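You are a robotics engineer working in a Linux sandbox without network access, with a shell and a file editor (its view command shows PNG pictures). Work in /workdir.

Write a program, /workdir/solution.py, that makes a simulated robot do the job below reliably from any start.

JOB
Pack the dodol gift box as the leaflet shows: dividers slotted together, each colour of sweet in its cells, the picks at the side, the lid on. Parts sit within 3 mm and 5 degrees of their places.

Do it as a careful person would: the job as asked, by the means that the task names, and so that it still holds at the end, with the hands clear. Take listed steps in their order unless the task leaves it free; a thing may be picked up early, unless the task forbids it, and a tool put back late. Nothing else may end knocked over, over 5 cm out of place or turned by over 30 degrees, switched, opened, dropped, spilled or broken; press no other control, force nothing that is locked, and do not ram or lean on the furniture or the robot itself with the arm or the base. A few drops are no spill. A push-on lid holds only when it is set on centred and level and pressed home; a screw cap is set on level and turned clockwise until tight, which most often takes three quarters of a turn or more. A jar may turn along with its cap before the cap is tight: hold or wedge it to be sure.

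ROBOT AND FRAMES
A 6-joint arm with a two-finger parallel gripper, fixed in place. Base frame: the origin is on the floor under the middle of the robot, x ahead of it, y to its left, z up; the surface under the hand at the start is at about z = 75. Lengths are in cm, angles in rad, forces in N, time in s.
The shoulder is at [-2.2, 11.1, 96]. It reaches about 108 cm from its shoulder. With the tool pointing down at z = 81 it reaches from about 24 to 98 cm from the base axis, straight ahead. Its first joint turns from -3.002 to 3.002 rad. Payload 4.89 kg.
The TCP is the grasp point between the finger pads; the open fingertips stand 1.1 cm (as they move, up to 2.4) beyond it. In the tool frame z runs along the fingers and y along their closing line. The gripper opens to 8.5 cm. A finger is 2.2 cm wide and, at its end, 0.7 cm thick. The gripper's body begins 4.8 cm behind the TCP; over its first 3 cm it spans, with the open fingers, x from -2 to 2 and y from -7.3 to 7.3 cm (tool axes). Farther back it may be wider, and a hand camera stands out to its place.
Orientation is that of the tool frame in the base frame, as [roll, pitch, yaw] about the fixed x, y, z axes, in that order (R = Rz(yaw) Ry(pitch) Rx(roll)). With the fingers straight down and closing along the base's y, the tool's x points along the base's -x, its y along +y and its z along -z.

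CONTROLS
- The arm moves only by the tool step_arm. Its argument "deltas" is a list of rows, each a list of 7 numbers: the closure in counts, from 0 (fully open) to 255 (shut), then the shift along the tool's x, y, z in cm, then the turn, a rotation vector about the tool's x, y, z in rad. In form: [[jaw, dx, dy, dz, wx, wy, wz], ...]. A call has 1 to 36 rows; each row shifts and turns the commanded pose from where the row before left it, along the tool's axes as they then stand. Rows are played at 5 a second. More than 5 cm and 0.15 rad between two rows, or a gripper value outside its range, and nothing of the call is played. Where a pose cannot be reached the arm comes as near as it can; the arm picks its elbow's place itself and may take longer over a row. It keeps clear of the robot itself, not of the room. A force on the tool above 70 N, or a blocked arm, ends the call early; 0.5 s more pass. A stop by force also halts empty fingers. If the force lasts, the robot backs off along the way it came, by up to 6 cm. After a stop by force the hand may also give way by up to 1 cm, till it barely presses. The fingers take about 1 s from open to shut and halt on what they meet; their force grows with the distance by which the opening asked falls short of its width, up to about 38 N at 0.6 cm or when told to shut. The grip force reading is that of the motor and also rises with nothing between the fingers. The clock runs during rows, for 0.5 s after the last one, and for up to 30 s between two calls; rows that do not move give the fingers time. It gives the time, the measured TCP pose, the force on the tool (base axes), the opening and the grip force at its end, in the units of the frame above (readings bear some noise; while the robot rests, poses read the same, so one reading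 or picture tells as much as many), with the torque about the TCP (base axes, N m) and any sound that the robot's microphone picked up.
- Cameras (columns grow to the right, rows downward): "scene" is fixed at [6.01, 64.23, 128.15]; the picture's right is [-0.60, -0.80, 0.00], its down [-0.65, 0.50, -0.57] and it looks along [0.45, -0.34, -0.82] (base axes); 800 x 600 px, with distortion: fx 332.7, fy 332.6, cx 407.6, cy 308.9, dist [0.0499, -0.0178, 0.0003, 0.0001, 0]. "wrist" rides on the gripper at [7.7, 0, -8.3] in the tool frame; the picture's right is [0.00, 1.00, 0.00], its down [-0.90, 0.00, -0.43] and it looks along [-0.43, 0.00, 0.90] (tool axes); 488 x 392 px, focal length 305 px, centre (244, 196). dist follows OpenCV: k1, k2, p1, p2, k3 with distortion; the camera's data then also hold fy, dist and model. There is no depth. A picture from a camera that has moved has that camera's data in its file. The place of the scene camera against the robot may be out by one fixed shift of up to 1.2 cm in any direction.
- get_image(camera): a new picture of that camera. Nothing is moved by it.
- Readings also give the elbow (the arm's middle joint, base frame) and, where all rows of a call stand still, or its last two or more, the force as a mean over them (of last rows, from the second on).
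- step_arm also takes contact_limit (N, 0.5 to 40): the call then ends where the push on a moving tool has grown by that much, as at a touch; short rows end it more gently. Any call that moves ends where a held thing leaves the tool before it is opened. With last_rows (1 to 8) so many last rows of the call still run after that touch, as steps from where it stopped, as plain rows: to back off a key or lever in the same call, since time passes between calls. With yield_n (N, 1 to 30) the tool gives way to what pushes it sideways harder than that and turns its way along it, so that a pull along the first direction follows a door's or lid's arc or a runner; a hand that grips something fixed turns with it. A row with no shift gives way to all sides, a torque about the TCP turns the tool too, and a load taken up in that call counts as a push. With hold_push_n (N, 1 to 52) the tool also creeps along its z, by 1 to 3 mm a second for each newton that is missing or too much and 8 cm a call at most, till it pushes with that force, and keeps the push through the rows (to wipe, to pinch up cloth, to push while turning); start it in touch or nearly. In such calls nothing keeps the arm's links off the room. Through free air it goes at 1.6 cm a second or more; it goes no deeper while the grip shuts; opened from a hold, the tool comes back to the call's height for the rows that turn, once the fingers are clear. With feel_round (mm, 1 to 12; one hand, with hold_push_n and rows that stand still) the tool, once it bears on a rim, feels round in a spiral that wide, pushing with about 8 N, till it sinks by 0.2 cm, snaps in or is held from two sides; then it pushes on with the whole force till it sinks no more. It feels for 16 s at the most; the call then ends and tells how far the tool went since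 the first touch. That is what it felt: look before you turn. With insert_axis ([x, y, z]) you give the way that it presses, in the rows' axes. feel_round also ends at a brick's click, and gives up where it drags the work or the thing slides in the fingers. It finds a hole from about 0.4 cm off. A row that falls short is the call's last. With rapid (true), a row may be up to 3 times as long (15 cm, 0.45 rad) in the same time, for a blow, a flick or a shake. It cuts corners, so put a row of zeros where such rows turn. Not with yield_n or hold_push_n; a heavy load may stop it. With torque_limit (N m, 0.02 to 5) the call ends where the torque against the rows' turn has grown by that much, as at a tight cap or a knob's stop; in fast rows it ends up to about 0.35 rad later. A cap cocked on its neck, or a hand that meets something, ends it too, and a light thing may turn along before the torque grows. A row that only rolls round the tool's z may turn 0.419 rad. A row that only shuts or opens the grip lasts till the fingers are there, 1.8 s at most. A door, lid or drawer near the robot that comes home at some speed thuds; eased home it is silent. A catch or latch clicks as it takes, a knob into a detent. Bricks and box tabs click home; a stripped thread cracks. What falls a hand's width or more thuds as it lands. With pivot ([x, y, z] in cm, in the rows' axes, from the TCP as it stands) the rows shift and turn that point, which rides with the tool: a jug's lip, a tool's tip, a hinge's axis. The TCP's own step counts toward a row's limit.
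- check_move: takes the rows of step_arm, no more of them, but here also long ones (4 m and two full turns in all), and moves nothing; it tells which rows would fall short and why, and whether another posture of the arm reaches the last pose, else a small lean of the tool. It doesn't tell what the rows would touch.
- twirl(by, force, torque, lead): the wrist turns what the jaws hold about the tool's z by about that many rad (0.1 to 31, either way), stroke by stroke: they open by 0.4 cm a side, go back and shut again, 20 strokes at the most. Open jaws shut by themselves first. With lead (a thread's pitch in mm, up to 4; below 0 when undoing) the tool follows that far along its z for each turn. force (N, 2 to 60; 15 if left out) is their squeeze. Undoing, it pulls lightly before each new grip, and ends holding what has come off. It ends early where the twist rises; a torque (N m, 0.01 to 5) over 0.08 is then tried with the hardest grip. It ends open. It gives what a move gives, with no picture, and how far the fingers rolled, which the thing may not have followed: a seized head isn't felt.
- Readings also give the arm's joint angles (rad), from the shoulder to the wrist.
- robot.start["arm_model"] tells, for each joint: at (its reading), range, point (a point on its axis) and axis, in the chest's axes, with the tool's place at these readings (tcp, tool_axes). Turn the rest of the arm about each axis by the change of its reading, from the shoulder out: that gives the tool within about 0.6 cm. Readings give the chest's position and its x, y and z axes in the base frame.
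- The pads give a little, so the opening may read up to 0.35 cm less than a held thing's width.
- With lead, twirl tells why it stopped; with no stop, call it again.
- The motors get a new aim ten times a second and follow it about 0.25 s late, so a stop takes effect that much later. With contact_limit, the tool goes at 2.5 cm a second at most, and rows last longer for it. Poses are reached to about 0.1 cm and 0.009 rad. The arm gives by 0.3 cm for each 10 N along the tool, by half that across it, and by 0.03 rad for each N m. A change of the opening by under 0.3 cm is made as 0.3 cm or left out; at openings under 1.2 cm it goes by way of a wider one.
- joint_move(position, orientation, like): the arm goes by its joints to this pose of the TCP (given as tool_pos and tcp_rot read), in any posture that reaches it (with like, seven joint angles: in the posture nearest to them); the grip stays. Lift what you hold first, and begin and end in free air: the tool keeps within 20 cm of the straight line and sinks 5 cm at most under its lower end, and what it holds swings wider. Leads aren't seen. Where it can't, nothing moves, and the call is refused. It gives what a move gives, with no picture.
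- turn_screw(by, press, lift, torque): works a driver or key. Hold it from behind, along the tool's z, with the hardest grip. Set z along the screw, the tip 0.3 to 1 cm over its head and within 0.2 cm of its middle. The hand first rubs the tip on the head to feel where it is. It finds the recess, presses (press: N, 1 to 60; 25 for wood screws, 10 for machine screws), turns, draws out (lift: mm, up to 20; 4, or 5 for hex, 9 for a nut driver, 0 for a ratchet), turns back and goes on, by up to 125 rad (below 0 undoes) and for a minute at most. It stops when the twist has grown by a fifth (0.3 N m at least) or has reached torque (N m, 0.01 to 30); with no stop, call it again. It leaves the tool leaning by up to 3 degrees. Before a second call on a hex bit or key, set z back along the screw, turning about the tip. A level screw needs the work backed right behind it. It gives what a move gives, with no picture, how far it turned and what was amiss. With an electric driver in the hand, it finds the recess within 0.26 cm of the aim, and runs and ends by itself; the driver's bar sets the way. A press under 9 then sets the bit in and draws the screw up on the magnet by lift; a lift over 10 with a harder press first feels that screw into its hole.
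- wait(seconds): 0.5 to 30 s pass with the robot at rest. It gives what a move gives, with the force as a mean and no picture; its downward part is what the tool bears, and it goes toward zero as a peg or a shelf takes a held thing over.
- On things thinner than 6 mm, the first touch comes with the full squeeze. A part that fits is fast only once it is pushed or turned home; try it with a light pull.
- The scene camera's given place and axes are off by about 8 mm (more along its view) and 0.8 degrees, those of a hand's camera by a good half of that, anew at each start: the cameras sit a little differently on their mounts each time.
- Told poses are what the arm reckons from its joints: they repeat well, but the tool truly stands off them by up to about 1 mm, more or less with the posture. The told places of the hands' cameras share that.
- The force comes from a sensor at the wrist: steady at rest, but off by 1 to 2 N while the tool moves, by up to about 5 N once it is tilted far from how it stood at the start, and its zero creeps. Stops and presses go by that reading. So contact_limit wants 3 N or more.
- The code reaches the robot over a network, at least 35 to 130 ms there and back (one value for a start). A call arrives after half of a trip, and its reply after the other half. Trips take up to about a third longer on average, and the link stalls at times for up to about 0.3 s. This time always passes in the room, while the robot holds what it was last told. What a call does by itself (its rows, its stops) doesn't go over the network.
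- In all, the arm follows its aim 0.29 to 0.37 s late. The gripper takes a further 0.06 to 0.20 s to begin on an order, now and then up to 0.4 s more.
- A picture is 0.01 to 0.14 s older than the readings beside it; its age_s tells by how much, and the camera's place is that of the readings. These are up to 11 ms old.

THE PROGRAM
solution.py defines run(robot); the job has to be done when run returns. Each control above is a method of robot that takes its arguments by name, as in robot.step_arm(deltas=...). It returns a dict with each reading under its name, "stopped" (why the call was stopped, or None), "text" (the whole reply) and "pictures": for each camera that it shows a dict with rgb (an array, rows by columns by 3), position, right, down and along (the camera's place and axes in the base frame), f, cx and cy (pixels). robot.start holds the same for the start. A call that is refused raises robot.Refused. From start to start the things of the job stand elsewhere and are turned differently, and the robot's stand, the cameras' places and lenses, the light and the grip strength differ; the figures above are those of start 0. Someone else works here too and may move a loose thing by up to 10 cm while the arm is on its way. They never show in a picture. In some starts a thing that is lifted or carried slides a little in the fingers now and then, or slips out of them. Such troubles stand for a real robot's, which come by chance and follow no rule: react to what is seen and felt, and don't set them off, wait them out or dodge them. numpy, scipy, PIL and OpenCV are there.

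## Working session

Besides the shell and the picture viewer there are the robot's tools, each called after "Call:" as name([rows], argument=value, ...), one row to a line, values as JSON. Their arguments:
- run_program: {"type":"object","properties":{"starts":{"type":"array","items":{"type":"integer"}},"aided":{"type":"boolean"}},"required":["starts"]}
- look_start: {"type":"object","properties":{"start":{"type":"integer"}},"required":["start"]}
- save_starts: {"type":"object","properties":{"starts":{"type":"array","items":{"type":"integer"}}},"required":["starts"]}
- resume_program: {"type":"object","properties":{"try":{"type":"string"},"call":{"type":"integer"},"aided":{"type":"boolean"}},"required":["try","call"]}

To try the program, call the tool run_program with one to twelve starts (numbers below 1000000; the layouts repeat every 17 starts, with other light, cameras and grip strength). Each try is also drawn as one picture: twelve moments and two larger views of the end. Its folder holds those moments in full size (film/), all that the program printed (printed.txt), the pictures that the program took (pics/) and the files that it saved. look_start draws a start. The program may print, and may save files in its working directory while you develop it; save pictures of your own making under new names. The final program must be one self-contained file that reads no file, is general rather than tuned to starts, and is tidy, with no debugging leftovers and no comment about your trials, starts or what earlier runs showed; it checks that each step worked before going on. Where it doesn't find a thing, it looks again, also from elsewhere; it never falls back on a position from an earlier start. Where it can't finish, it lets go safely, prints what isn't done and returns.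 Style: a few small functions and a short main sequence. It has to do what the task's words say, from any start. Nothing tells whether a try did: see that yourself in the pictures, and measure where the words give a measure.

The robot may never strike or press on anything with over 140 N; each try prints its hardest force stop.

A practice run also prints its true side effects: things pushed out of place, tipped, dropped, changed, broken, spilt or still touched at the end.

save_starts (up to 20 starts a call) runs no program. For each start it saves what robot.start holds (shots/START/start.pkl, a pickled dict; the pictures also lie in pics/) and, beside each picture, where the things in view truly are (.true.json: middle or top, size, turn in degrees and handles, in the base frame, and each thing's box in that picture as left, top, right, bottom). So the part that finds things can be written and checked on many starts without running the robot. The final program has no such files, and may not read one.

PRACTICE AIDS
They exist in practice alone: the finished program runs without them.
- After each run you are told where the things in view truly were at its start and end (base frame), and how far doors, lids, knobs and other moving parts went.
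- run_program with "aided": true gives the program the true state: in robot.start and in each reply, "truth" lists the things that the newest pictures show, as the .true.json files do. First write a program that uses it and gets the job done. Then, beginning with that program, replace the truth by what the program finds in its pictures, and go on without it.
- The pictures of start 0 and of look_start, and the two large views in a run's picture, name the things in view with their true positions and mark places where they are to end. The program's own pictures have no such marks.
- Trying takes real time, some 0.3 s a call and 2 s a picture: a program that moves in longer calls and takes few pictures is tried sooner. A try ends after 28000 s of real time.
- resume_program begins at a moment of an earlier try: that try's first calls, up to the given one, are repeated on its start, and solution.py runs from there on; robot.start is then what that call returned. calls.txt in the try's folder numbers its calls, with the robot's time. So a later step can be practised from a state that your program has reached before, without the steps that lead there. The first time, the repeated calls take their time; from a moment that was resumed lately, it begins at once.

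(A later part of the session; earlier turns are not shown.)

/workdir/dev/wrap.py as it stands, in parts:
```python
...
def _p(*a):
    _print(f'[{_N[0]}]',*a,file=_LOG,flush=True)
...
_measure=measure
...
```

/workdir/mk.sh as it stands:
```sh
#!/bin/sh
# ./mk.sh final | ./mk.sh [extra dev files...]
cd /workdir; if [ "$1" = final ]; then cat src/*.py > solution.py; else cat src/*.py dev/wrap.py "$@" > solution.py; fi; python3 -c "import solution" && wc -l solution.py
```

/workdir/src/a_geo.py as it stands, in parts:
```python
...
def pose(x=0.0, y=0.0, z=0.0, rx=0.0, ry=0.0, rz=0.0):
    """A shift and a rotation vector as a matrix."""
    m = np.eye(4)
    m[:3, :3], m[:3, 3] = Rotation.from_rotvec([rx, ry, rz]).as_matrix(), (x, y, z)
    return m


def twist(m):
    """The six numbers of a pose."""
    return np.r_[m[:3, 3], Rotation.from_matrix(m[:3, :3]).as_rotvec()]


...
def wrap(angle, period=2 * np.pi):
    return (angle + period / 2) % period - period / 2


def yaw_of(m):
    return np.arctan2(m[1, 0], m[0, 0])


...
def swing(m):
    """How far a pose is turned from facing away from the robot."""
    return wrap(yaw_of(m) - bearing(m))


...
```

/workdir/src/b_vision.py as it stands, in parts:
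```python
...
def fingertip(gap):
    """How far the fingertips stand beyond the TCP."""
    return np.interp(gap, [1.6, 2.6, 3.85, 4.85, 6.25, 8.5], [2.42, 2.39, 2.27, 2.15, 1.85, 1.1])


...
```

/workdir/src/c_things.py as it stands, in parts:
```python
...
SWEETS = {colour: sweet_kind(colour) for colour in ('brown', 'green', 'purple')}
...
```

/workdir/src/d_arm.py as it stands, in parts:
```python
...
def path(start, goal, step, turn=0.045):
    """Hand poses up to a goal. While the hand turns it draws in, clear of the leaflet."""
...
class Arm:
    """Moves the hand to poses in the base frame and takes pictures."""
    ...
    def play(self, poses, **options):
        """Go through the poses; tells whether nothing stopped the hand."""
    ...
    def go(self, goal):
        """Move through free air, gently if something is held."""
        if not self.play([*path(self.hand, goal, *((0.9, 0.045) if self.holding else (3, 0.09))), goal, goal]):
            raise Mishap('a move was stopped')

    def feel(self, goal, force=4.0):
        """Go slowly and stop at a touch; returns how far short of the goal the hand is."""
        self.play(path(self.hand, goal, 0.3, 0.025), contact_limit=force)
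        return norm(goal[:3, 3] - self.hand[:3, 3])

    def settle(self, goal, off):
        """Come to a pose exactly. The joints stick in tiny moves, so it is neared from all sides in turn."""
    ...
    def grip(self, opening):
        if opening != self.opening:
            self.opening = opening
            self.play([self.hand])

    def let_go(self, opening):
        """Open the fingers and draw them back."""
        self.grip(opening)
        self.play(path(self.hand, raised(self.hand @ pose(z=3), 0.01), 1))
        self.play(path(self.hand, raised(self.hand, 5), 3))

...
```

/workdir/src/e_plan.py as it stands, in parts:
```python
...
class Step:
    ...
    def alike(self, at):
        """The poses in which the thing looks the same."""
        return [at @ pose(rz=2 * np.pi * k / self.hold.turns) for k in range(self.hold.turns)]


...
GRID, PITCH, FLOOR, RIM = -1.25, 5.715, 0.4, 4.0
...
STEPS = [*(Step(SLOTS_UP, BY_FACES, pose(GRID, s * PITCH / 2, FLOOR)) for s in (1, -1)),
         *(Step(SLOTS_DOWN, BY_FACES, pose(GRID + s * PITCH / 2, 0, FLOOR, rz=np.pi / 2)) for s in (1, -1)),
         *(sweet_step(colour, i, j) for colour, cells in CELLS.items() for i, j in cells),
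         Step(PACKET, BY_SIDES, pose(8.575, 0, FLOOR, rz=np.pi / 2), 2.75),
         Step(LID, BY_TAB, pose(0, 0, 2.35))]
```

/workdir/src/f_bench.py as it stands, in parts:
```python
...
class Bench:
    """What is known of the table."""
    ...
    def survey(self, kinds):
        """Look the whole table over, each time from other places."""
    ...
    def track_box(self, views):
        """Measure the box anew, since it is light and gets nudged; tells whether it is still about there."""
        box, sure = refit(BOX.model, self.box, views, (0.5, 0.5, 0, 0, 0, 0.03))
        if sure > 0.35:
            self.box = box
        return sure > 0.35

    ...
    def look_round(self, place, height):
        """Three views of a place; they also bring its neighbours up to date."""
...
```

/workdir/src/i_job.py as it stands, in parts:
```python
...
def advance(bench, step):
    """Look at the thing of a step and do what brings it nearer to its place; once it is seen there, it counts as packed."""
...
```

```bash
cd /workdir && cat src/b_vision.py
```

```text
# ---------------------------------------------------------------- pictures

HUES = {'red': 0.0, 'brown': 1.0, 'gold': 1.3, 'green': 2.15, 'purple': -0.9}


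def shade(rgb, colour):
    """How strongly each pixel shows a hue, whatever the light; for 'white', how bright it is."""
    log = np.log(rgb + 8)
    if colour not in HUES:
        return log.mean(-1)
    chroma = (log[..., 0] - log[..., 1] + 1j * (log[..., 1] - log[..., 2])) * np.exp(-1j * HUES[colour])
    lit = np.clip(rgb[..., 1] / 50 - 0.5, 0, 1) if colour == 'gold' else 1     # deep shadows look golden too
    return np.maximum(chroma.real - abs(chroma.imag), 0) * lit


class Solid:
    """A convex piece of a model, with points along its edges."""

    def __init__(self, corners, colour=None, step=0.4):
        hull = ConvexHull(corners)
        self.colour, self.corners, self.planes, rows = colour, hull.points, hull.equations, []
        for i, j in ((i, j) for i, near in enumerate(hull.neighbors) for j in near if i < j):
            one, other = self.planes[i, :3], self.planes[j, :3]
            if one @ other < 0.999:
                a, b = hull.points[np.intersect1d(hull.simplices[i], hull.simplices[j])]
                n = max(round(norm(b - a) / step), min(4, int(norm(b - a) / 0.07) * (step < 0.25)), 1)
                rows += [(a + (b - a) * (k + 0.5) / n, (b - a) / norm(b - a), one, other) for k in range(n)]
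        self.points, self.tangents, self.one, self.other = np.array(rows).transpose(1, 0, 2)

    def outline(self, eye):
        """Which edge points lie on the outline as seen from the eye, leaving out edges seen end on."""
        sight = eye - self.points
        aslant = abs((sight * self.tangents).sum(1)) < 0.97 * norm(sight, axis=1)
        return aslant & ((sight * self.one).sum(1) * (sight * self.other).sum(1) < 0)

    def depth(self, eye, rays):
        """Where each ray enters the solid, in lengths of the ray; infinite where it misses."""
        slope = rays @ self.planes[:, :3].T + 1e-12
        t = -(self.planes @ [*eye, 1]) / slope
        enter, leave = np.where(slope < 0, t, 0), np.where(slope > 0, t, np.inf).min(1)
        open_top = (self.planes[enter.argmax(1), 2] > 0.99) & (self.colour == 'cup')
        return np.where((enter.max(1) < leave) & ~open_top, enter.max(1), np.inf)


class Ring(Solid):
    """A ring of a paper cup: its thin bright rim, or the crease round its foot."""

    def __init__(self, radius, height, colour):
        self.colour = colour
        self.one = self.other = ring(1, 0, 48)
        self.points = self.corners = ring(radius, height, 48)
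        self.tangents = np.cross(UP, self.one)

    def outline(self, eye):
        return np.full(len(self.points), self.colour == 'rim' or eye[2] < 0)

    def depth(self, eye, rays):
        return np.full(len(rays), np.inf)


def block(x, y, z, colour=None, step=0.4):
    return Solid(list(product(x, y, z)), colour, step)


def ring(radius, height, count):
    a = np.arange(count) * 2 * np.pi / count
    return np.c_[radius * np.cos(a), radius * np.sin(a), np.full(count, height)]


def fingertip(gap):
    """How far the fingertips stand beyond the TCP."""
    return np.interp(gap, [1.6, 2.6, 3.85, 4.85, 6.25, 8.5], [2.42, 2.39, 2.27, 2.15, 1.85, 1.1])


def finger_parts(gap):
    """The corners of each finger's pad, back and link, in the hand's frame."""
    y, z = gap / 2, -fingertip(gap)
    parts = ((1.2, ((y - 0.05, z - 0.05), (y + 0.75, z - 0.05), (y + 0.75, 5), (y - 0.05, 5))),
             (0.85, ((y, z + 0.5), (y + 1.5, z + 0.5), (y + 1.7, z + 4), (y, z + 4))),
             (0.85, ((y, z + 3.9), (y + 3.1, z + 4.1), (6.6 + y / 4, 6), (1, 6))))
    return [np.array([(sx * x, sy * a, b) for sx in (1, -1) for a, b in side]) for sy in (1, -1) for x, side in parts]


def told_pose(picture):
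    u, _, vt = np.linalg.svd(np.c_[picture['right'], picture['down'], picture['along']])
    m = pose(*picture['position'])
    m[:3, :3] = u @ vt
    return m


class Camera:
    """The wrist camera: where the hand is from it as told, its colour balance and how it truly sits on its mount."""

    def __init__(self, to_hand):
        self.to_hand, self.gain, self.mount = to_hand, np.ones(3), np.eye(4)


class View:
    """One picture with the poses of the camera and of the hand."""

    def __init__(self, picture, gap, camera):
        self.raw, self.camera = picture['rgb'].astype(np.float32), camera
        self.f, self.centre = picture['f'], np.array([picture['cx'], picture['cy']])
        self.told = told_pose(picture)
        self.hand = self.told @ camera.to_hand
        self.mask = np.pad(np.ones(np.array(self.raw.shape[:2]) - 4, np.uint8), 2)
        self.hide(moved(self.hand, corners) for corners in finger_parts(gap))

    def hide(self, bodies):
        self.mask = self.mask.copy()
        for corners in bodies:
            cv2.fillConvexPoly(self.mask, cv2.convexHull(np.int32(self.pixels(corners))), 0)

    def without(self, things):
        """This view without the pixels of some things, given as kinds and poses."""
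        view = copy(self)
        view.hide(moved(at, solid.corners) for kind, at in things for solid in kind.model)
        return view

    def eye(self, mount=None):
        return self.told @ (self.camera.mount if mount is None else mount)

    def pixels(self, points, mount=None):
        p = moved(inv(self.eye(mount)), points)
        return self.centre + self.f * p[..., :2] / np.maximum(p[..., 2:], 0.1)

    def rays(self, uv):
        return np.c_[(uv - self.centre) / self.f, np.ones(len(uv))] @ self.eye()[:3, :3].T

    def clear(self, uv):
        """Which pixels lie in the picture and are not hidden."""
        grid = np.float32(uv).reshape(-1, uv.shape[-2], 2)
        return cv2.remap(self.mask, grid, None, cv2.INTER_NEAREST).reshape(uv.shape[:-1]) > 0

    def colours(self, uv):
        return self.camera.gain * cv2.remap(self.raw, uv.astype(np.float32), None, cv2.INTER_LINEAR,
                                            borderMode=cv2.BORDER_REPLICATE)


def white_balance(views):
    """Gains that make the brightest things (mats, paper, the box's floor) grey."""
    rgb = np.vstack([view.raw.reshape(-1, 3)[::7] for view in views])
    white = np.median(rgb[rgb.min(1) > np.percentile(rgb.min(1), 90)], 0)
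    return 190 / white


# ---------------------------------------------------------------- measuring by outlines

def outline(model, at, view):
    """The visible outline of a model: its points, their pixels, outward normals and colours."""
    eye, found = moved(inv(at), view.eye()[:3, 3]), []
    for solid in model:
        on = solid.outline(eye)
        if not on.any():
            continue
        points = solid.points[on]
        uv, ahead, outward = (view.pixels(moved(at, points + 0.01 * d))
                              for d in (0, solid.tangents[on], (solid.one + solid.other)[on]))
        normal = (ahead - uv)[:, ::-1] * (1, -1)
        normal *= (np.sign(((outward - uv) * normal).sum(1)) / (norm(normal, axis=1) + 1e-9))[:, None]
        keep = view.clear(uv + 2 * normal) & view.clear(uv - 2 * normal)
        rays = view.rays(np.vstack([uv + 0.2 * normal, uv + 2.5 * normal])) @ at[:3, :3]
        far = norm(points - eye, axis=1) / norm(rays, axis=1).reshape(2, -1)
        for other in model:
            if other is not solid:
                depth = other.depth(eye, rays).reshape(2, -1)
                keep &= (np.isinf(depth) if other.colour == solid.colour else depth > far - 0.3).all(0)
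        found.append((points[keep], uv[keep], normal[keep], np.full(keep.sum(), solid.colour, object)))
    return [np.concatenate(column) for column in zip(*found)]


def clearness(rgb, colour):
    """How much each place of some colour profiles looks like the edge of a part (1 is plain to see)."""
    if colour in ('cup', 'crease'):
        return norm(np.log((rgb[:, 1:-7] + 8) / (rgb[:, 7:-1] + 8)), axis=2) / (0.6 if colour == 'cup' else 0.3)
    f = shade(rgb, colour)
    if colour == 'rim':
        return (f[:, 4:-4] - np.maximum(f[:, :-8], f[:, 8:])) / 0.15
    return (f[:, 1:-7] - f[:, 7:-1]) / (0.3 if colour in HUES else 0.15)


def find_edges(view, uv, normal, colour, reach):
    """How far along each normal the picture shows the edge (px), and how clearly (0 to 1)."""
    s = np.arange(-reach - 2, reach + 2.1, 0.5)
    line, side = uv[:, None] + s[:, None] * normal[:, None], normal[:, None, ::-1] * (1, -1)
    rgb = np.mean([view.colours(line + k * side) for k in (-1.2, 0, 1.2)], 0)
    clear = np.zeros((len(uv), len(s) - 8))
    for name in set(colour):
        clear[colour == name] = clearness(rgb[colour == name], name)
    best, rows = (clear * (1 - 0.4 * (s[4:-4] / reach) ** 2)).argmax(1), np.arange(len(uv))
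    near = rgb[rows[:, None], best[:, None] + np.arange(9)]
    slope = np.maximum(np.einsum('nkc,nc->nk', np.diff(near, axis=1), near[:, 8] - near[:, 0]), 0) ** 2
    fine = slope @ np.arange(-1.75, 2, 0.5) / (slope.sum(1) + 1e-6)
    return s[best + 4] + fine * (colour != 'rim'), np.clip(clear[rows, best], 0, 1)


def share(confirmed, normals):
    """How much of an outline is confirmed; short edges count nearly as much as long ones."""
    sector = np.int32(np.round(np.arctan2(*normals.T) * 4 / np.pi)) % 8
    weight = 1 / (np.bincount(sector)[sector] + 5)
    return confirmed @ weight / max(weight.sum(), 1.5)


def fit(model, at, views, freedom, reaches=(8, 4, 2, 2), mount_freedom=(0,) * 6):
    """Move a model until its outline lies on the edges in the views.

    freedom: how far the pose may be off along and about the thing's axes (0 holds it).
    Returns the pose and the share of the outline that the pictures confirm.
    """
    spread, camera = np.r_[freedom, mount_freedom], views[0].camera
    free, x, first, mount = np.flatnonzero(spread), np.zeros(12), at, camera.mount
    for reach in reaches:
        seen = []
        for view in views:
            points, uv, normal, colour = outline(model, at, view)
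            if len(uv):
                offset, weight = find_edges(view, uv, normal, colour, reach)
                seen.append((view, points, uv + offset[:, None] * normal, normal, weight))
        if not seen:
            return at, 0.0

        def misfit(x):
            thing, sitting = first @ pose(*x[:6]), mount @ pose(*x[6:])
            return np.concatenate([((view.pixels(moved(thing, points), sitting) - uv) * normal).sum(1)
                                   for view, points, uv, normal, _ in seen])

        weight, error = np.concatenate([s[4] for s in seen]), misfit(x)
        slopes = np.array([misfit(x + 1e-4 * np.eye(12)[k]) - error for k in free]).T / 1e-4
        step = np.zeros(len(free))
        for scale in np.geomspace(reach, 0.2 * reach, 6):
            trust = weight ** 2 / (1 + ((error + slopes @ step) / scale) ** 2) ** 2
            step = -np.linalg.solve(slopes.T * trust @ slopes + np.diag(spread[free] ** -2.0),
                                    slopes.T * trust @ error + x[free] / spread[free] ** 2)
        x[free] += step
        at, camera.mount = first @ pose(*x[:6]), mount @ pose(*x[6:])
    return at, share(weight * np.exp(-(error + slopes @ step) ** 2 / 2), np.vstack([s[3] for s in seen]))


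def refit(model, at, views, freedom):
    """Fit a thing that has most likely stayed where it was, but may have moved."""
    return max((fit(model, at, views, freedom, reaches) for reaches in ((6, 3, 2, 2), (32, 24, 12, 6, 3, 2))),
               key=lambda f: f[1])


# ---------------------------------------------------------------- spotting by templates

NEAR = 10       # the radius of a close search


def top_view(views, points, colours):
    """How some colours show at level points, as the views agree on it, and which points are seen."""
    pixels = [view.pixels(points) for view in views]
    seen = np.array([view.clear(uv) for view, uv in zip(views, pixels)])
    rgb = np.array([view.colours(uv) for view, uv in zip(views, pixels)])
    known = seen.sum(0) > len(views) // 2
    maps = [(shade(rgb, colour) * seen).sum(0) / np.maximum(seen.sum(0), 1) for colour in colours]
    return [np.float32(np.where(known, m, np.median(m[known]) if known.any() else 0)) for m in maps], known


def spot(views, kind, middle, count, anyhow=False):
    """The likeliest rough poses of a kind of thing round a place, best first: far round as it usually lies, or near by anyhow."""
    radius, lifts, marks, least = (NEAR, np.arange(-1.5, 4, 0.75), kind.marks[:1], 0.3) if anyhow else (36, [0], kind.marks, 0.6)
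    span, k = (np.arange(-round(4 * r), round(4 * r) + 1) / 4 for r in (radius + kind.reach, kind.reach))
    x, y = np.meshgrid(middle[0] + span, middle[1] + span)
    best, best_yaw, best_z = np.zeros((3, *x.shape))
    for z in kind.level + np.array(lifts):
        maps, known = top_view(views, np.dstack([x, y, np.full_like(x, z + kind.plane)]), [m[0] for m in marks])
        for yaw in np.arange(0, np.pi, 0.8 / kind.reach if kind.reach > 4 else np.pi):
            along, across = np.cos(yaw) * k + np.sin(yaw) * k[:, None], np.cos(yaw) * k[:, None] - np.sin(yaw) * k
            score = 100.0 * (known & (np.hypot(x - middle[0], y - middle[1]) < radius))
            for picture, (_, (a, b), *bands, contrast) in zip(maps, marks):
                d = np.maximum(abs(along) - a, abs(across) - b)
                on, off = ((d > low) & (d < high) for low, high in bands)
                score = np.minimum(score, cv2.filter2D(picture, -1, (on / on.sum() - off / off.sum()) / contrast))
            best_yaw[score > best], best_z[score > best], best = yaw, z, np.maximum(best, score)
    found = []
    while len(found) < count and best.max() > least:
        i = np.unravel_index(best.argmax(), best.shape)
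        found.append(pose(x[i], y[i], best_z[i], rz=best_yaw[i]))
        along, across, _ = moved(inv(found[-1]), np.dstack([x, y, 0 * x])).transpose(2, 0, 1)
        best[(abs(along) < kind.reach) & (abs(across) < 2.5)] = 0
    return found
```

```bash
cd /workdir && cat src/c_things.py; cat dev/wrap.py; cat dev/x13.py
```

```text
# ---------------------------------------------------------------- the things

@dataclass(eq=False)
class Kind:
    """A kind of thing: its shape, and how it is spotted and measured."""
    name: str
    model: list
    half: tuple         # its half length and half width
    reach: float        # the radius of its template
    level: float        # the usual height of its foot
    plane: float        # the height of its marks over its foot
    marks: list         # (colour, half sizes, band of distances that shows it, band that doesn't, contrast)
    freedom: tuple      # how far a rough pose may be off
    guesses: list       # how it may stand to a rough pose
    tumbles: list = ()  # how it may lie after a fall
    sure: float = 0.55  # the share of its outline that has to be confirmed
    body: list = None   # its whole shape, where the model is only a part

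    @property
    def distant(self):
        """The height of the hand from which such a thing is looked at."""
        return 10.5 + 0.8 * self.reach

    def distance(self, at, point):
        """How far a point lies beside such a thing."""
        return norm(np.maximum(abs(moved(inv(at), point)[:2]) - self.half, 0))

    def points(self, at):
        """Points along the edges of such a thing."""
        return moved(at, np.vstack([solid.points for solid in self.body or self.model]))


def frame(x, y, width, z):
    """Four red bars round a rectangle of half sizes x and y."""
    return [bar for s in (1, -1) for bar in (block((s * x, s * (x - width)), (-y, y), z, 'red'),
                                             block((-x, x), (s * y, s * (y - width)), z, 'red'))]


def leaning(height, *rings):
    """Turns that lean a thing all round; a ring gives the angle and the number of directions."""
    return [about(height, rx=rx, ry=ry) for angle, count in rings for rx, ry, _ in ring(angle, 0, count)]


def sweet_kind(colour):
    pyramid = np.vstack([ring(1.42, 0.86, 3), ring(-0.81, 0.86, 3), ring(0.86, 1.9, 3), ring(0, 2.86, 1)])
    cup = np.vstack([ring(1.65, 0, 24), ring(1.885, 1.63, 24)])
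    model = [Solid(pyramid, colour, 0.2), Ring(1.9, 1.63, 'rim'), Ring(1.62, 0, 'crease'), Solid(cup, 'cup', 0.3)]
    guesses = [m @ pose(rz=k * np.pi / 6) for m in leaning(1.5, (0, 1), (0.4, 6)) for k in range(4)]
    tumbles = [m @ pose(rz=k * np.pi / 3) for m in leaning(1.2, (0.9, 7), (1.45, 9)) for k in range(2)]
    return Kind(colour + ' sweet', model, (1.9, 1.9), 3, TABLE + 0.6, 1.5, [(colour, (0, 0), (-1, 0.9), (1.9, 2.6), 0.35)],
                (0.4, 0.4, 0.4, 0.15, 0.15, 0.3), guesses, tumbles + leaning(1.2, (2, 8), (2.5, 8), (np.pi, 1)), 0.47)


def divider_kind(slots, bar):
    teeth = [block(x, (-0.15, 0.15), slots, 'gold', 0.2) for x in ((-8.35, -3.06), (-2.64, 2.64), (3.06, 8.35))]
    tumbles = [about(1.2, ry=pitch) @ about(1.1, rx=k * np.pi / 4) for pitch in (-0.2, 0, 0.2) for k in range(8)]
    return Kind('divider', [block((-8.35, 8.35), (-0.15, 0.15), bar, 'gold', 0.2), *teeth], (8.35, 0.15), 9.5, TABLE + 0.8, 1.6,
                [('gold', (8.2, 0.15), (-1, 0), (1.4, 2.0), 0.3)], (0.8, 0.5, 0.4, 0.1, 0.03, 0.05),
                [pose(x) for x in (-1.5, 0, 1.5)], tumbles, 0.58)


BOX = Kind('box', [*frame(9.95, 8.7, 0.25, (0, 4)), block((7.2, 7.45), (-8.45, 8.45), (0.4, 2.4), 'red'),
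                   block((-9.7, 9.7), (-8.45, 8.45), (0, 0.4), 'floor')], (9.95, 8.7), 13, TABLE, 4,
           [('red', (9.95, 8.7), (-0.4, 0.05), (-7, -4.5), 0.4)], (1, 1, 0, 0, 0, 0.1), [np.eye(4), pose(rz=np.pi)])
LID = Kind('lid', [*frame(10.34, 9.09, 1.45, (1.79, 1.95)), *frame(10.34, 9.09, 0.25, (0, 1.95)),
                   block((-10.34, 10.34), (-0.6, 0.6), (1.95, 2.03), 'gold')], (10.34, 9.09), 13, TABLE + 0.8, 2,
           [('red', (10.35, 9.1), (-1.3, -0.2), (-4, -2.5), 0.5), ('gold', (9.5, 0.3), (-1, 0), (2, 3), 0.4)],
           (0.6, 0.6, 0.5, 0.05, 0.05, 0.05), [np.eye(4)], [pose(rz=np.pi / 2), *leaning(2, (0.15, 6))])
PACKET = Kind('packet of picks', [block((-6.5, 6.5), (-0.8, 0.8), (1.59, 1.6), 'white', 0.2)], (6.5, 0.8), 8, TABLE + 0.4, 1.6,
              [('white', (6.5, 0.8), (-0.35, -0.05), (0.2, 0.7), 0.15), ('white', (3.8, 0.3), (0.2, 0.45), (-1, 0), 0.1)],
              (0.5, 0.5, 0.5, 0.03, 0.06, 0.05), [pose(x, y) for x in (-2, 0, 2) for y in (-1.1, 0, 1.1)],
              [about(1.6, rx=rx, ry=ry) for rx in (-0.5, 0, 0.5) for ry in (-0.25, 0, 0.25)], 0.65,
              [block((-6.5, 6.5), (-0.8, 0.8), (0, 1.6))])
SLOTS_UP, SLOTS_DOWN = divider_kind((1, 2), (0, 1)), divider_kind((0, 1), (1, 2))
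TOP_EDGE = replace(SLOTS_UP, model=[block((-8.35, 8.35), (-0.15, 0.15), (1.99, 2), 'gold', 0.2)],     # the rest is in shadow
                   freedom=(0.3, 0.3, 0.4, 0, 0.03, 0.03), guesses=[np.eye(4)])
SWEETS = {colour: sweet_kind(colour) for colour in ('brown', 'green', 'purple')}


def measure(kind, rough, views, reach=8):
    """The best fit from a rough pose, and the share of the outline that confirms it."""
    tries = [fit(kind.model, rough @ guess, views, kind.freedom, (reach, reach / 2, 3)) for guess in kind.guesses]
    return fit(kind.model, max(tries, key=lambda t: t[1])[0], views, kind.freedom, (3, 2, 2))


def measure_anyhow(kind, rough, views):
    """The same for a thing that may lie in any way; in doubt it is taken to stand."""
    tries = [fit(kind.model, rough @ guess, views, kind.freedom, (14, 8, 4)) for guess in (*kind.guesses, *kind.tumbles)]
    starts = [at for at, _ in sorted(tries, key=lambda t: -t[1])[:4]]
    if kind.name == 'divider':
        starts.append(starts[0] @ about(1, rx=np.pi))
    tries = [fit(kind.model, at, views, kind.freedom, (6, 3, 2, 2)) for at in starts]
    return max(tries, key=lambda t: t[1] + 0.06 * (abs(t[0][2, 2]) > 0.9))


def by_label(at, views):
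    """The packet's pose with its printed face as the top, whichever face lies up."""
    def print_on(face):
        line = moved(face, np.linspace((-3.5, 0, 1.6), (3.5, 0, 1.6), 70))
        view = max(views, key=lambda v: moved(inv(face), v.eye()[:3, 3])[2])
        if moved(inv(face), view.eye()[:3, 3])[2] < 5:
            return 0.06 + 0.01 * face[2, 2]     # a face that can't be seen
        bright = shade(view.colours(view.pixels(line)[None]), 'white')[0]
        return np.median(abs(bright[3:] - bright[:-3]))

    return max((at @ about(0.8, rx=k * np.pi / 2) for k in range(4)), key=print_on)


# ================================================================ dev logging
import pickle as _pk, time as _tm, traceback as _tb, sys as _sys
_LOG=open('log.txt','w'); _VIEWS=[]; _EV=[]; _N=[0]; _R=[None]
_print=print
def _p(*a):
    _print(f'[{_N[0]}]',*a,file=_LOG,flush=True)
def print(*a):
    _p('PRINT',*a)
    if not a[0].startswith('Trying'): _print(*a)
def _f(m):
    t=twist(m); return '('+' '.join(f'{v:.2f}' for v in t[:3])+' | '+' '.join(f'{v:.1f}' for v in np.degrees(t[3:]))+')'
def _w(m): return f'{m[0,3]:.1f},{m[1,3]:.1f},{m[2,3]-75:.1f} y{np.degrees(yaw_of(m)):.0f} t{np.degrees(tilt_of(m)):.0f}'
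class _Proxy:
    def __init__(s,r): s.r=r; s.start=r.start; s.Refused=r.Refused; s.truth=None; s.t=0; _R[0]=s
    def __getattr__(s,n):
        f=getattr(s.r,n)
        def g(**k):
            _N[0]+=1
            try: rep=f(**k)
            except s.Refused as e: _p('  REFUSED',n,str(e)[:150]); raise
            s.last=rep; s.t=rep.get('time',s.t)
            if n=='step_arm': s.arm=rep
            if rep.get('truth'): s.truth=rep['truth']
            if rep.get('stopped'): _p('  STOP',rep['stopped'][:60],'t',rep.get('time'),rep.get('tool_pos'),'F',rep.get('force'),'T',rep.get('wrist_torque'),'gap',rep.get('finger_gap'))
            for l in rep.get('text','').split('\n'):
                if 'sound' in l or 'hear' in l: _p('  SOUND',l)
            return rep
        return g
_KINDS={'box':BOX,'lid':LID,'packet':PACKET,'up':SLOTS_UP,'down':SLOTS_DOWN,'top':TOP_EDGE,**SWEETS}
_TN={'box':'red gift','lid':'window','packet':'bamboo','up':'slotted','down':'slotted','brown':'brown','green':'green','purple':'purple'}
def _name(model): return next((n for n,k in _KINDS.items() if k.model is model),'?')
def _tr(kind,at):
    n=_name(kind.model); T=[q for q in _R[0].truth or [] if q['name'].startswith(_TN[n])]
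    if not T: return ''
    c=moved(at,np.array([0,0,{'box':2,'lid':2.15,'packet':.8,'up':1,'down':1}.get(n,1.5)])); q=min(T,key=lambda q:norm(c-q['centre']))
    return '<err '+' '.join(f'{v:.2f}' for v in c-q['centre'])+f" y{q['yaw']:.0f} t{q['tilt']}>"
def _true_error(step):
    n=_name(step.kind.model); T=_R[0].truth or []; B=[q for q in T if q['name'].startswith('red gift')]; T=[q for q in T if q['name'].startswith(_TN[n])]
    if not(B and T): return ''
    box=pose(*B[0]['centre'][:2],75,rz=np.radians(B[0]['yaw'])); seat=inv(box@step.place); q=min(T,key=lambda q:norm(moved(seat,np.array(q['centre']))[:2])+abs(wrap(np.radians(q['yaw'])-yaw_of(box@step.place),2*np.pi/step.hold.turns)))
    x,y,z=moved(seat,np.array(q['centre'])); return f"<true {x:.2f} {y:.2f} z{q['centre'][2]} turn {np.degrees(wrap(np.radians(q['yaw'])-yaw_of(box@step.place),2*np.pi/step.hold.turns)):.0f} t{q['tilt']}>"
_look=Arm.look
def _look2(s):
    v=_look(s); v.n=_N[0]; v.truth=s.robot.last.get('truth')
    _VIEWS.append(dict(n=v.n,hand=v.hand,gap=s.gap,told=v.told,truth=v.truth,by=_sys._getframe(1).f_code.co_name,mount=s.camera.mount,gain=s.camera.gain)); return v
Arm.look=_look2
def _ev(by,model,views,at,r,log=True):
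    if log: _p('  fit',by,_name(model),[v.n for v in views],f'{r[1]:.2f}','moved',_f(inv(at)@r[0]))
    _EV.append(dict(n=_N[0],by=by,name=_name(model),views=[v.n for v in views],init=at,at=r[0],sure=r[1]))
_fit=fit
def fit(model,at,views,*a,**k):
    r=_fit(model,at,views,*a,**k); by=_sys._getframe(1).f_code.co_name
    if by in('pick','calibrate','audit'): _ev(by,model,views,at,r)
    return r
_refit=refit
def refit(model,at,views,*a,**k):
    r=_refit(model,at,views,*a,**k); by=_sys._getframe(1).f_code.co_name
    _ev(by,model,views,at,r,by!='look_round' or r[1]<.5 or apart(at,r[0])>.7); return r
def _trace(o,n,show=lambda a,r:'',before=None):
    f=getattr(o,n) if o else globals()[n]
    def g(*a,**k):
        if before: _p(n,before(a))
        try: r=f(*a,**k)
        except Mishap as m:
            if not getattr(m,'told',0): _p('MISHAP in',n,m); m.told=1
            raise
        s=show(a,r)
        if s: _p(n,s)
        return r
    if o: setattr(o,n,g)
    else: globals()[n]=g
def _examined(a,r):
    for e in r[0]: _ev('examine',e.kind.model,r[1],a[1].at,(e.at,e.sure),False)
    return f'{_name(a[2].model)} lead {_w(a[1].at)} {a[1].sure:.2f} {[v.n for v in r[1]]}: '+'; '.join(f'{_w(e.at)} {e.sure:.2f} {_tr(e.kind,e.at)}' for e in r[0])
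_F=lambda arm:f'z {arm.hand[2,3]-75:.2f} F {arm.robot.arm["force"]}'
_trace(Arm,'feel',lambda a,r:f'short {r:.2f} {_F(a[0])}' if r>.25 else '')
_trace(Arm,'grip',lambda a,r:f'{a[1]:.2f} gap {a[0].gap} {a[0].robot.arm["grasp_force"]}N' if _sys._getframe(2).f_code.co_name in('pick','slide_sweet') else '')
_trace(Arm,'settle',lambda a,r:f'off {a[2](a[0].hand):.2f}' if a[2](a[0].hand)>1 else '')
_trace(Bench,'survey',lambda a,r:'; '.join(f'{_name(e.kind.model)} {e.at[0,3]:.0f},{e.at[1,3]:.0f} {e.sure:.2f}' for e in a[0].loose)+' mount '+_f(a[0].arm.camera.mount))
_trace(Bench,'examine',_examined)
_trace(Bench,'find_box',lambda a,r:_w(a[0].box)+_tr(BOX,a[0].box))
_trace(Bench,'error',lambda a,r:f'{_name(a[1].kind.model)} #{STEPS.index(a[1])} {r:.2f} sure {_SURE[0]:.2f} '+_f(inv(a[0].box@a[1].place)@min(a[1].alike(a[2]),key=lambda m:abs(wrap(yaw_of(m)-yaw_of(a[0].box@a[1].place)))))+_true_error(a[1]) if r<4 else '')
_measure=measure
def measure(kind,rough,views,*a):
    r=_measure(kind,rough,views,*a)
    if _sys._getframe(1).f_code.co_name=='shows': _ev('shows',kind.model,views,rough,r,False); _SURE[0]=r[1]; r[1]<kind.sure and _p('  LOW',f'{r[1]:.2f}',_f(inv(rough)@r[0]))
    return r
_SURE=[0]
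_trace(None,'rock_down',lambda a,r:_F(a[0].arm))
_PN={id(p):n for n,p in dict(FACES=FACES,EDGES=EDGES,SIDES=SIDES,CUP=CUP,usual=None).items()}
_trace(None,'choose_grip',lambda a,r:f'{_PN[id(r.pinch)]} hand {_w(a[2]@r.hand)} open {r.opening:.2f} held {_f(r.held)} room {clearance(a[2]@r.hand,r.opening,r.width,a[0].obstacles()):.2f}')
_trace(None,'pick',lambda a,r:f'held {_f(a[0].held)}')
for _n in('stand_aside','lay_on_corner','slide_sweet','place','recover'): _trace(None,_n,before=lambda a:'')
_trace(None,'lay',lambda a,r:f'at {_w(a[0].loose[-1].at)}')
_trace(None,'work_on',before=lambda a:f'======= #{STEPS.index(a[1])} {_name(a[1].kind.model)} t {_R[0].t}')
_run=run
def run(robot):
    t=_tm.time()
    try: _run(_Proxy(robot))
    except BaseException:
        _p(_tb.format_exc()); _print('CRASH',_tb.format_exc()[-200:])
    finally:
        _p('real',round(_tm.time()-t),'cpu',round(_tm.process_time())); _pk.dump(dict(views=_VIEWS,ev=_EV),open('log.pkl','wb'))
def _run(robot):
    arm=Arm(robot); b=Bench(arm); b.survey(COUNTS); s=STEPS[5]; s.drop=0.1; s.place=pose(-5,5,FLOOR)
    while not _EV or _EV[-1]['by']!='shows': advance(b,s)
    def meas(s,prev):
        V=b.look_round(prev,s.kind.distant); b.track_box(V); at,_=_measure(s.kind,prev,V,8); meas.V=V
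        return min(s.alike(at),key=lambda m:abs(wrap(yaw_of(m)-yaw_of(prev))))
    def level(m): return pose(*m[:2,3],75.4,rz=yaw_of(m))
    def handy(m): return min((m,m@pose(rz=np.pi)),key=lambda h:abs(swing(h)))
    def down(h,op):
        arm.opening=op; arm.go(h@pose(z=5)); n=h@pose(z=1.5); arm.settle(n,lambda m:norm((inv(n)@m)[:2,3])/.05); return arm.feel(h)
    s.place=pose(-4,4,FLOOR); at=level(meas(s,b.box@pose(-5,5,FLOOR)))
    for k,(sl,n) in enumerate(((.5,1),(-.5,2),(1,1),(-1,1),(1,2),(-1,4),(.5,4),(0,2),(1,6))):
        c=handy(pose(*at[:3,3],rz=yaw_of(b.box)+k*np.pi/2)); g=pose(z=2.2+2.42); down(c@g,1.65); P=[]; cur=arm.hand
        for y in [.5*(-1)**j for j in range(n)]+[.24*(-1)**n,0]:
            nx=c@pose(sl*y,y)@g; P+=[*path(cur,nx,.3),nx]; cur=nx
        arm.play(P,contact_limit=5); arm.let_go(1.65); new=level(meas(s,at@pose(rz=.05*sl*n))); _p('TRIAL stroke',sl,n,(inv(c)@new)[:2,3].round(2),f'{np.degrees(wrap(yaw_of(new)-yaw_of(at))):.1f}'); at=new
    p=STEPS[13]; p.place=pose(2.5,-.5,FLOOR,rz=np.pi/2); at,V=b.find(PACKET)
    for k in range(12):
        BY_SIDES.back=0 if k%3==0 else 3.5
        try:
            pick(b,p,at,V,choose_grip(b,p,at)); e=np.sign(b.held[0,3]*b.held[0,0])
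            turn=np.eye(4) if k%3==0 else pose(6.5*e)@pose(ry=.27*e)@pose(-6.5*e)
            arm.go(over(b,p,CARRY+1)); sight(b,p); n=over(b,p,FLOOR+(2.75 if k%3==0 else 0)+.7,turn); arm.settle(n,lambda m:norm((inv(n)@m)[:2,3])/.05)
            arm.feel(over(b,p,FLOOR+(2.75 if k%3==0 else -.05),turn)); before=inv(b.box@p.place)@arm.hand@b.held@inv(turn); b.held=None; arm.let_go(2.15)
            at=meas(p,b.box@p.place); V=meas.V; _p('TRIAL drop','level' if k%3==0 else f'tilt{e:+.0f}',before[:3,3].round(2),_f(inv(b.box@p.place)@at))
        except Mishap as m: recover(b,p); at,V=b.find(PACKET)
    for F,dy in ((2,.3),(3,-.3),(3,.3),(5,-.3)):
        at=level(at); h=handy(at@pose(z=1.6+2.42)); down(raised(h,.15),0); c=arm.hand; end=at@pose(0,dy)@inv(at)@c; bx=b.box
        arm.play([*[c]*8,*path(c,end,.1),end,end],hold_push_n=F); f=robot.arm['force']; arm.let_go(0); new=meas(p,at); _p('TRIAL drag',F,dy,f,_f(inv(at)@new),'box',(inv(at)@b.box)[:2,3].round(2)-(inv(at)@bx)[:2,3].round(2)); at=new
    l=STEPS[14]; true=b.box
    for dx,dy in ((0,0),(.35,-.35),(-.35,-.35),(.4,.4)):
        at,V=b.find(LID); pick(b,l,at,V,choose_grip(b,l,at)); b.box=true@pose(dx,dy); arm.go(over(b,l,CARRY)); sight(b,l); ok=hook_on(b,l); b.held=None; arm.let_go(2.8)
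        at=meas(l,b.box@l.place); _p('TRIAL lid',dx,dy,ok,_f(inv(true@l.place)@at)); true=at@inv(l.place); true=pose(*true[:2,3],75,rz=yaw_of(true)); b.box=true; b.expect(LID,at)
```

```bash
cd /workdir
cat dev/x12.py; cat dev/st.py; grep -h TRIAL runs/020_*/log.txt | head -60; ls runs | tail -12
```

```text
def _run(robot):
    arm=Arm(robot); b=Bench(arm); b.survey(COUNTS); s=STEPS[5]; s.drop=0.1
    while not _EV or _EV[-1]['by']!='shows': advance(b,s)
    seat=lambda:b.box@s.place
    def meas(prev):
        V=b.look_round(prev,13); b.track_box(V); at,_=_measure(s.kind,prev,V,6)
        return min(s.alike(at),key=lambda m:abs(wrap(yaw_of(m)-yaw_of(prev))))
    def level(m): return pose(*m[:2,3],75.4,rz=yaw_of(m))
    def handy(m): return min((m,m@pose(rz=np.pi)),key=lambda h:abs(swing(h)))
    def down(h,op):
        arm.opening=op; arm.go(h@pose(z=5)); n=h@pose(z=1.5); arm.settle(n,lambda m:norm((inv(n)@m)[:2,3])/.04); return arm.feel(h)
    at=level(meas(seat()))
    for h in (1.35,1.5,1.6,1.7):
        g=handy(at@pose(z=h+fingertip(3.7),rz=np.pi/2)); down(g,4.3); z=arm.hand[2,3]-75.4-fingertip(3.7); arm.grip(3.3); _p('TRIAL cup',f'{z:.2f}',arm.gap,robot.arm['grasp_force'],robot.arm['force']); arm.let_go(4.3)
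        if h>1.55: at=level(meas(at))
    for h,d in ((1.8,0),(1.8,30),(2.1,0),(2.1,30)):
        g=handy(at@pose(z=h+2.42,rz=np.pi/2+np.radians(d))); down(g,2.7); z=arm.hand[2,3]-75.4-2.42; out=[]
        for op in (1.9,1.55,1.2):
            arm.grip(op); out.append((arm.gap,robot.arm['grasp_force'],robot.arm['force'][2]))
            if arm.gap>op+.06 and robot.arm['grasp_force']>3: break
        arm.let_go(2.4); new=level(meas(at)); _p('TRIAL pyr',f'{z:.2f}',d,out,_f(inv(at)@new)); at=new
    for h,op,turn,amp,n in ((1.8,2.1,10,.55,1),(1.8,2.1,-10,.55,3),(2.1,1.7,10,.5,1),(2.1,1.7,-10,.5,3),(2.1,1.7,20,.5,3)):
        c=at@pose(rz=np.radians(turn)); g=inv(c)@handy(c@pose(z=h+2.42,rz=np.pi/2)); down(c@pose(.1)@g,op)
        P=[]; cur=arm.hand
        for x in [-amp,amp]*n+[0.1]:
            nx=c@pose(x)@g; P+=[*path(cur,nx,.2),nx]; cur=nx
        arm.play(P,contact_limit=5); arm.let_go(op); new=level(meas(at)); _p('TRIAL stroke',h,op,turn,amp,n,_f(inv(c)@new)); at=new
# release statistics from logs
import sys,re,glob,numpy as np
rows=[]
for d in sorted(glob.glob('/workdir/runs/'+sys.argv[1])):
    prev=None; delib=None
    for l in open(d+'/log.txt'):
        if re.match(r'\[\d+\] (place|slide_sweet)',l): prev=l.split()[1]
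        if 'DELIBERATE' in l: delib=[float(x) for x in re.findall(r'-?\d+\.\d+',l)]
        m=re.match(r'\[(\d+)\] error (\w+) #(\d+) ([\d.]+) sure ([\d.]+) \((.*)\)(<true (.*)>)?',l)
        if m:
            v=[float(x) for x in m[6].replace('|','').split()]; t=[float(x) for x in re.findall(r'-?\d+\.?\d*',m[8])] if m[8] else [np.nan]*5
            rows.append((d[-8:],int(m[1]),prev or 'again',m[2],int(m[3]),float(m[4]),float(m[5]),v,t,delib)); prev=None; delib=None
def show(name,R):
    if not R: return
    V=np.array([r[7] for r in R]); T=np.array([r[8] for r in R]); E=np.array([r[5] for r in R]); S=np.array([r[6] for r in R])
    print(f'{name:16} n {len(R):3} rms xy {np.sqrt((V[:,0]**2).mean()):.2f} {np.sqrt((V[:,1]**2).mean()):.2f} z {np.sqrt((V[:,2]**2).mean()):.2f} yaw {np.sqrt((V[:,5]**2).mean()):.1f} | meas-true yaw {np.sqrt(np.nanmean((V[:,5]-T[:,3])**2)):.1f} | >.75: {(E>.75).sum()} max {E.max():.2f} | sure min {S.min():.2f} med {np.median(S):.2f}')
sw=lambda r:4<=r[4]<=12
show('divider',[r for r in rows if r[4]<4 and r[2]=='place'])
show('sweet low',[r for r in rows if sw(r) and r[2]=='place' and r[4] not in(4,9)])
show('sweet corner',[r for r in rows if r[2]=='place' and r[4] in(4,9)])
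show('slid',[r for r in rows if r[2]=='slide_sweet' and not r[9]])
show('packet',[r for r in rows if r[4]==13 and r[2]=='place'])
show('lid',[r for r in rows if r[4]==14 and r[2]=='place'])
for n,f in(('div',lambda r:r[4]<4),('sweet',sw),('packet',lambda r:r[4]==13)): show('again '+n,[r for r in rows if f(r) and r[2]=='again' and r[5]<.9])
if len(sys.argv)>2:
    for r in rows:
        if r[2]=='slide_sweet' or r[4]>=13 and r[2]=='place': print(r[0][-2:],r[1],r[4],r[5],r[7][:2],r[7][5],'want',r[9] and (r[9][0],r[9][1],r[9][5]))
[76] TRIAL cup 1.40 3.35 1.0 [-1.8, -1.1, 5.0]
[88] TRIAL cup 1.49 3.35 0.7 [-1.0, -1.4, 3.1]
[95] TRIAL cup 1.57 3.35 0.5 [-0.2, -1.1, 1.5]
[114] TRIAL cup 1.76 3.31 0.0 [-0.4, -0.5, 0.1]
[147] TRIAL pyr 1.78 0 [(1.91, 0.1, 0.6), (1.64, 2.5, 1.6), (1.36, 6.6, 5.3)] (0.01 0.01 0.00 | 0.0 0.0 0.2)
[166] TRIAL pyr 1.77 30 [(1.91, 0.1, 0.8), (1.56, 0.6, 2.5), (1.4, 7.4, 3.4)] (-0.00 -0.01 0.00 | 0.0 0.0 -0.3)
[188] TRIAL pyr 2.17 0 [(1.91, 0.1, 0.3), (1.52, 0.1, 0.6), (1.29, 1.1, 1.2)] (0.07 -0.01 0.00 | 0.0 0.0 0.1)
[207] TRIAL pyr 2.08 30 [(1.95, 0.1, 0.7), (1.56, 0.1, 0.6), (1.21, 0.9, 1.9)] (-0.04 -0.06 0.00 | 0.0 0.0 -0.3)
[223] TRIAL stroke 1.8 2.1 10 0.55 1 (0.30 0.02 0.00 | 0.0 0.0 -10.9)
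[240] TRIAL stroke 1.8 2.1 -10 0.55 3 (0.40 -0.01 0.00 | 0.0 0.0 12.7)
[256] TRIAL stroke 2.1 1.7 10 0.5 1 (0.26 -0.01 0.00 | 0.0 0.0 -10.7)
[273] TRIAL stroke 2.1 1.7 -10 0.5 3 (0.34 0.04 0.00 | 0.0 0.0 14.0)
[290] TRIAL stroke 2.1 1.7 20 0.5 3 (0.27 -0.10 0.00 | 0.0 0.0 -27.0)
018_start1
018_start2
018_start4
018_start7
018_start8
019_start10
019_start11
019_start4
019_start7
020_start10
021_start10
021_start7
```

```bash
cd /workdir && cat > dev/x14.py <<'E'
def _run(robot):
    arm=Arm(robot); b=Bench(arm); b.survey([SWEETS['brown']]); s=STEPS[5]; s.drop=0.0; s.place=pose(-2,2,FLOOR)
    while not _EV or _EV[-1]['by']!='shows': advance(b,s)
    def meas(s,prev):
        V=b.look_round(prev,s.kind.distant); bx=b.box; b.track_box(V); at,_=_measure(s.kind,prev,V,8); meas.box=(inv(bx)@b.box)[:2,3].round(2)
        return min(s.alike(at),key=lambda m:abs(wrap(yaw_of(m)-yaw_of(prev))))
    def level(m): return pose(*m[:2,3],75.4,rz=yaw_of(m))
    def handy(m): return min((m,m@pose(rz=np.pi)),key=lambda h:abs(swing(h)))
    def down(h,op):
        arm.opening=op; arm.go(h@pose(z=5)); n=h@pose(z=1.5); arm.settle(n,lambda m:norm((inv(n)@m)[:2,3])/.06); return arm.feel(h)
    at=level(meas(s,b.box@s.place))
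    for k,(op,F,tw,dx,dy) in enumerate(((3,2,10,0,0),(3,4,-10,0,0),(2.4,3,10,0,0),(3.2,3,-10,0,0),(3,3,5,.2,0),(3,3,-5,0,.2),(3,1,10,0,0),(2.7,6,-10,0,0),(2.7,2,10,-.2,-.2))):
        c=handy(pose(*at[:3,3],rz=yaw_of(b.box)+np.pi/4+k*np.pi/2)); down(c@pose(z=1.65+fingertip(op)),op); h=arm.hand; end=h@pose(dx,dy,rz=np.radians(tw))
        arm.play([*[h]*8,*path(h,end,.1,.03),end,end],hold_push_n=F); f=robot.arm['force']; did=twist(inv(h)@arm.hand); z=arm.hand[2,3]-75.4-fingertip(op); arm.let_go(op); new=level(meas(s,at@pose(rz=np.radians(tw)/2)))
        _p('TRIAL top',op,F,tw,dx,dy,'F',f,f'z {z:.2f} hand',did[:2].round(2),f'{np.degrees(did[5]):.1f}','->',(inv(c)@new)[:2,3].round(2),f'{np.degrees(wrap(yaw_of(new)-yaw_of(at))):.1f}','box',meas.box); at=new
    for k,(op,rise,tw) in enumerate(((1.45,.5,15),(1.45,.8,-30),(1.65,.4,20),(1.25,1,-30))):
        c=handy(pose(*at[:3,3],rz=yaw_of(b.box)+np.pi/4+k*np.pi/2)); down(c@pose(z=1.7+2.42),2.4); h=arm.hand; arm.grip(op); f=(arm.gap,robot.arm['grasp_force'],robot.arm['force']); end=h@pose(z=rise,rz=np.radians(tw))
        arm.play([*path(h,end,.1,.04),end,end]); arm.let_go(2.4); new=level(meas(s,at@pose(rz=np.radians(tw)/3)))
        _p('TRIAL helix',op,rise,tw,f,'->',(inv(c)@new)[:2,3].round(2),f'{np.degrees(wrap(yaw_of(new)-yaw_of(at))):.1f}','box',meas.box); at=new
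E
./mk.sh dev/x14.py
```

```text
1319 solution.py
```

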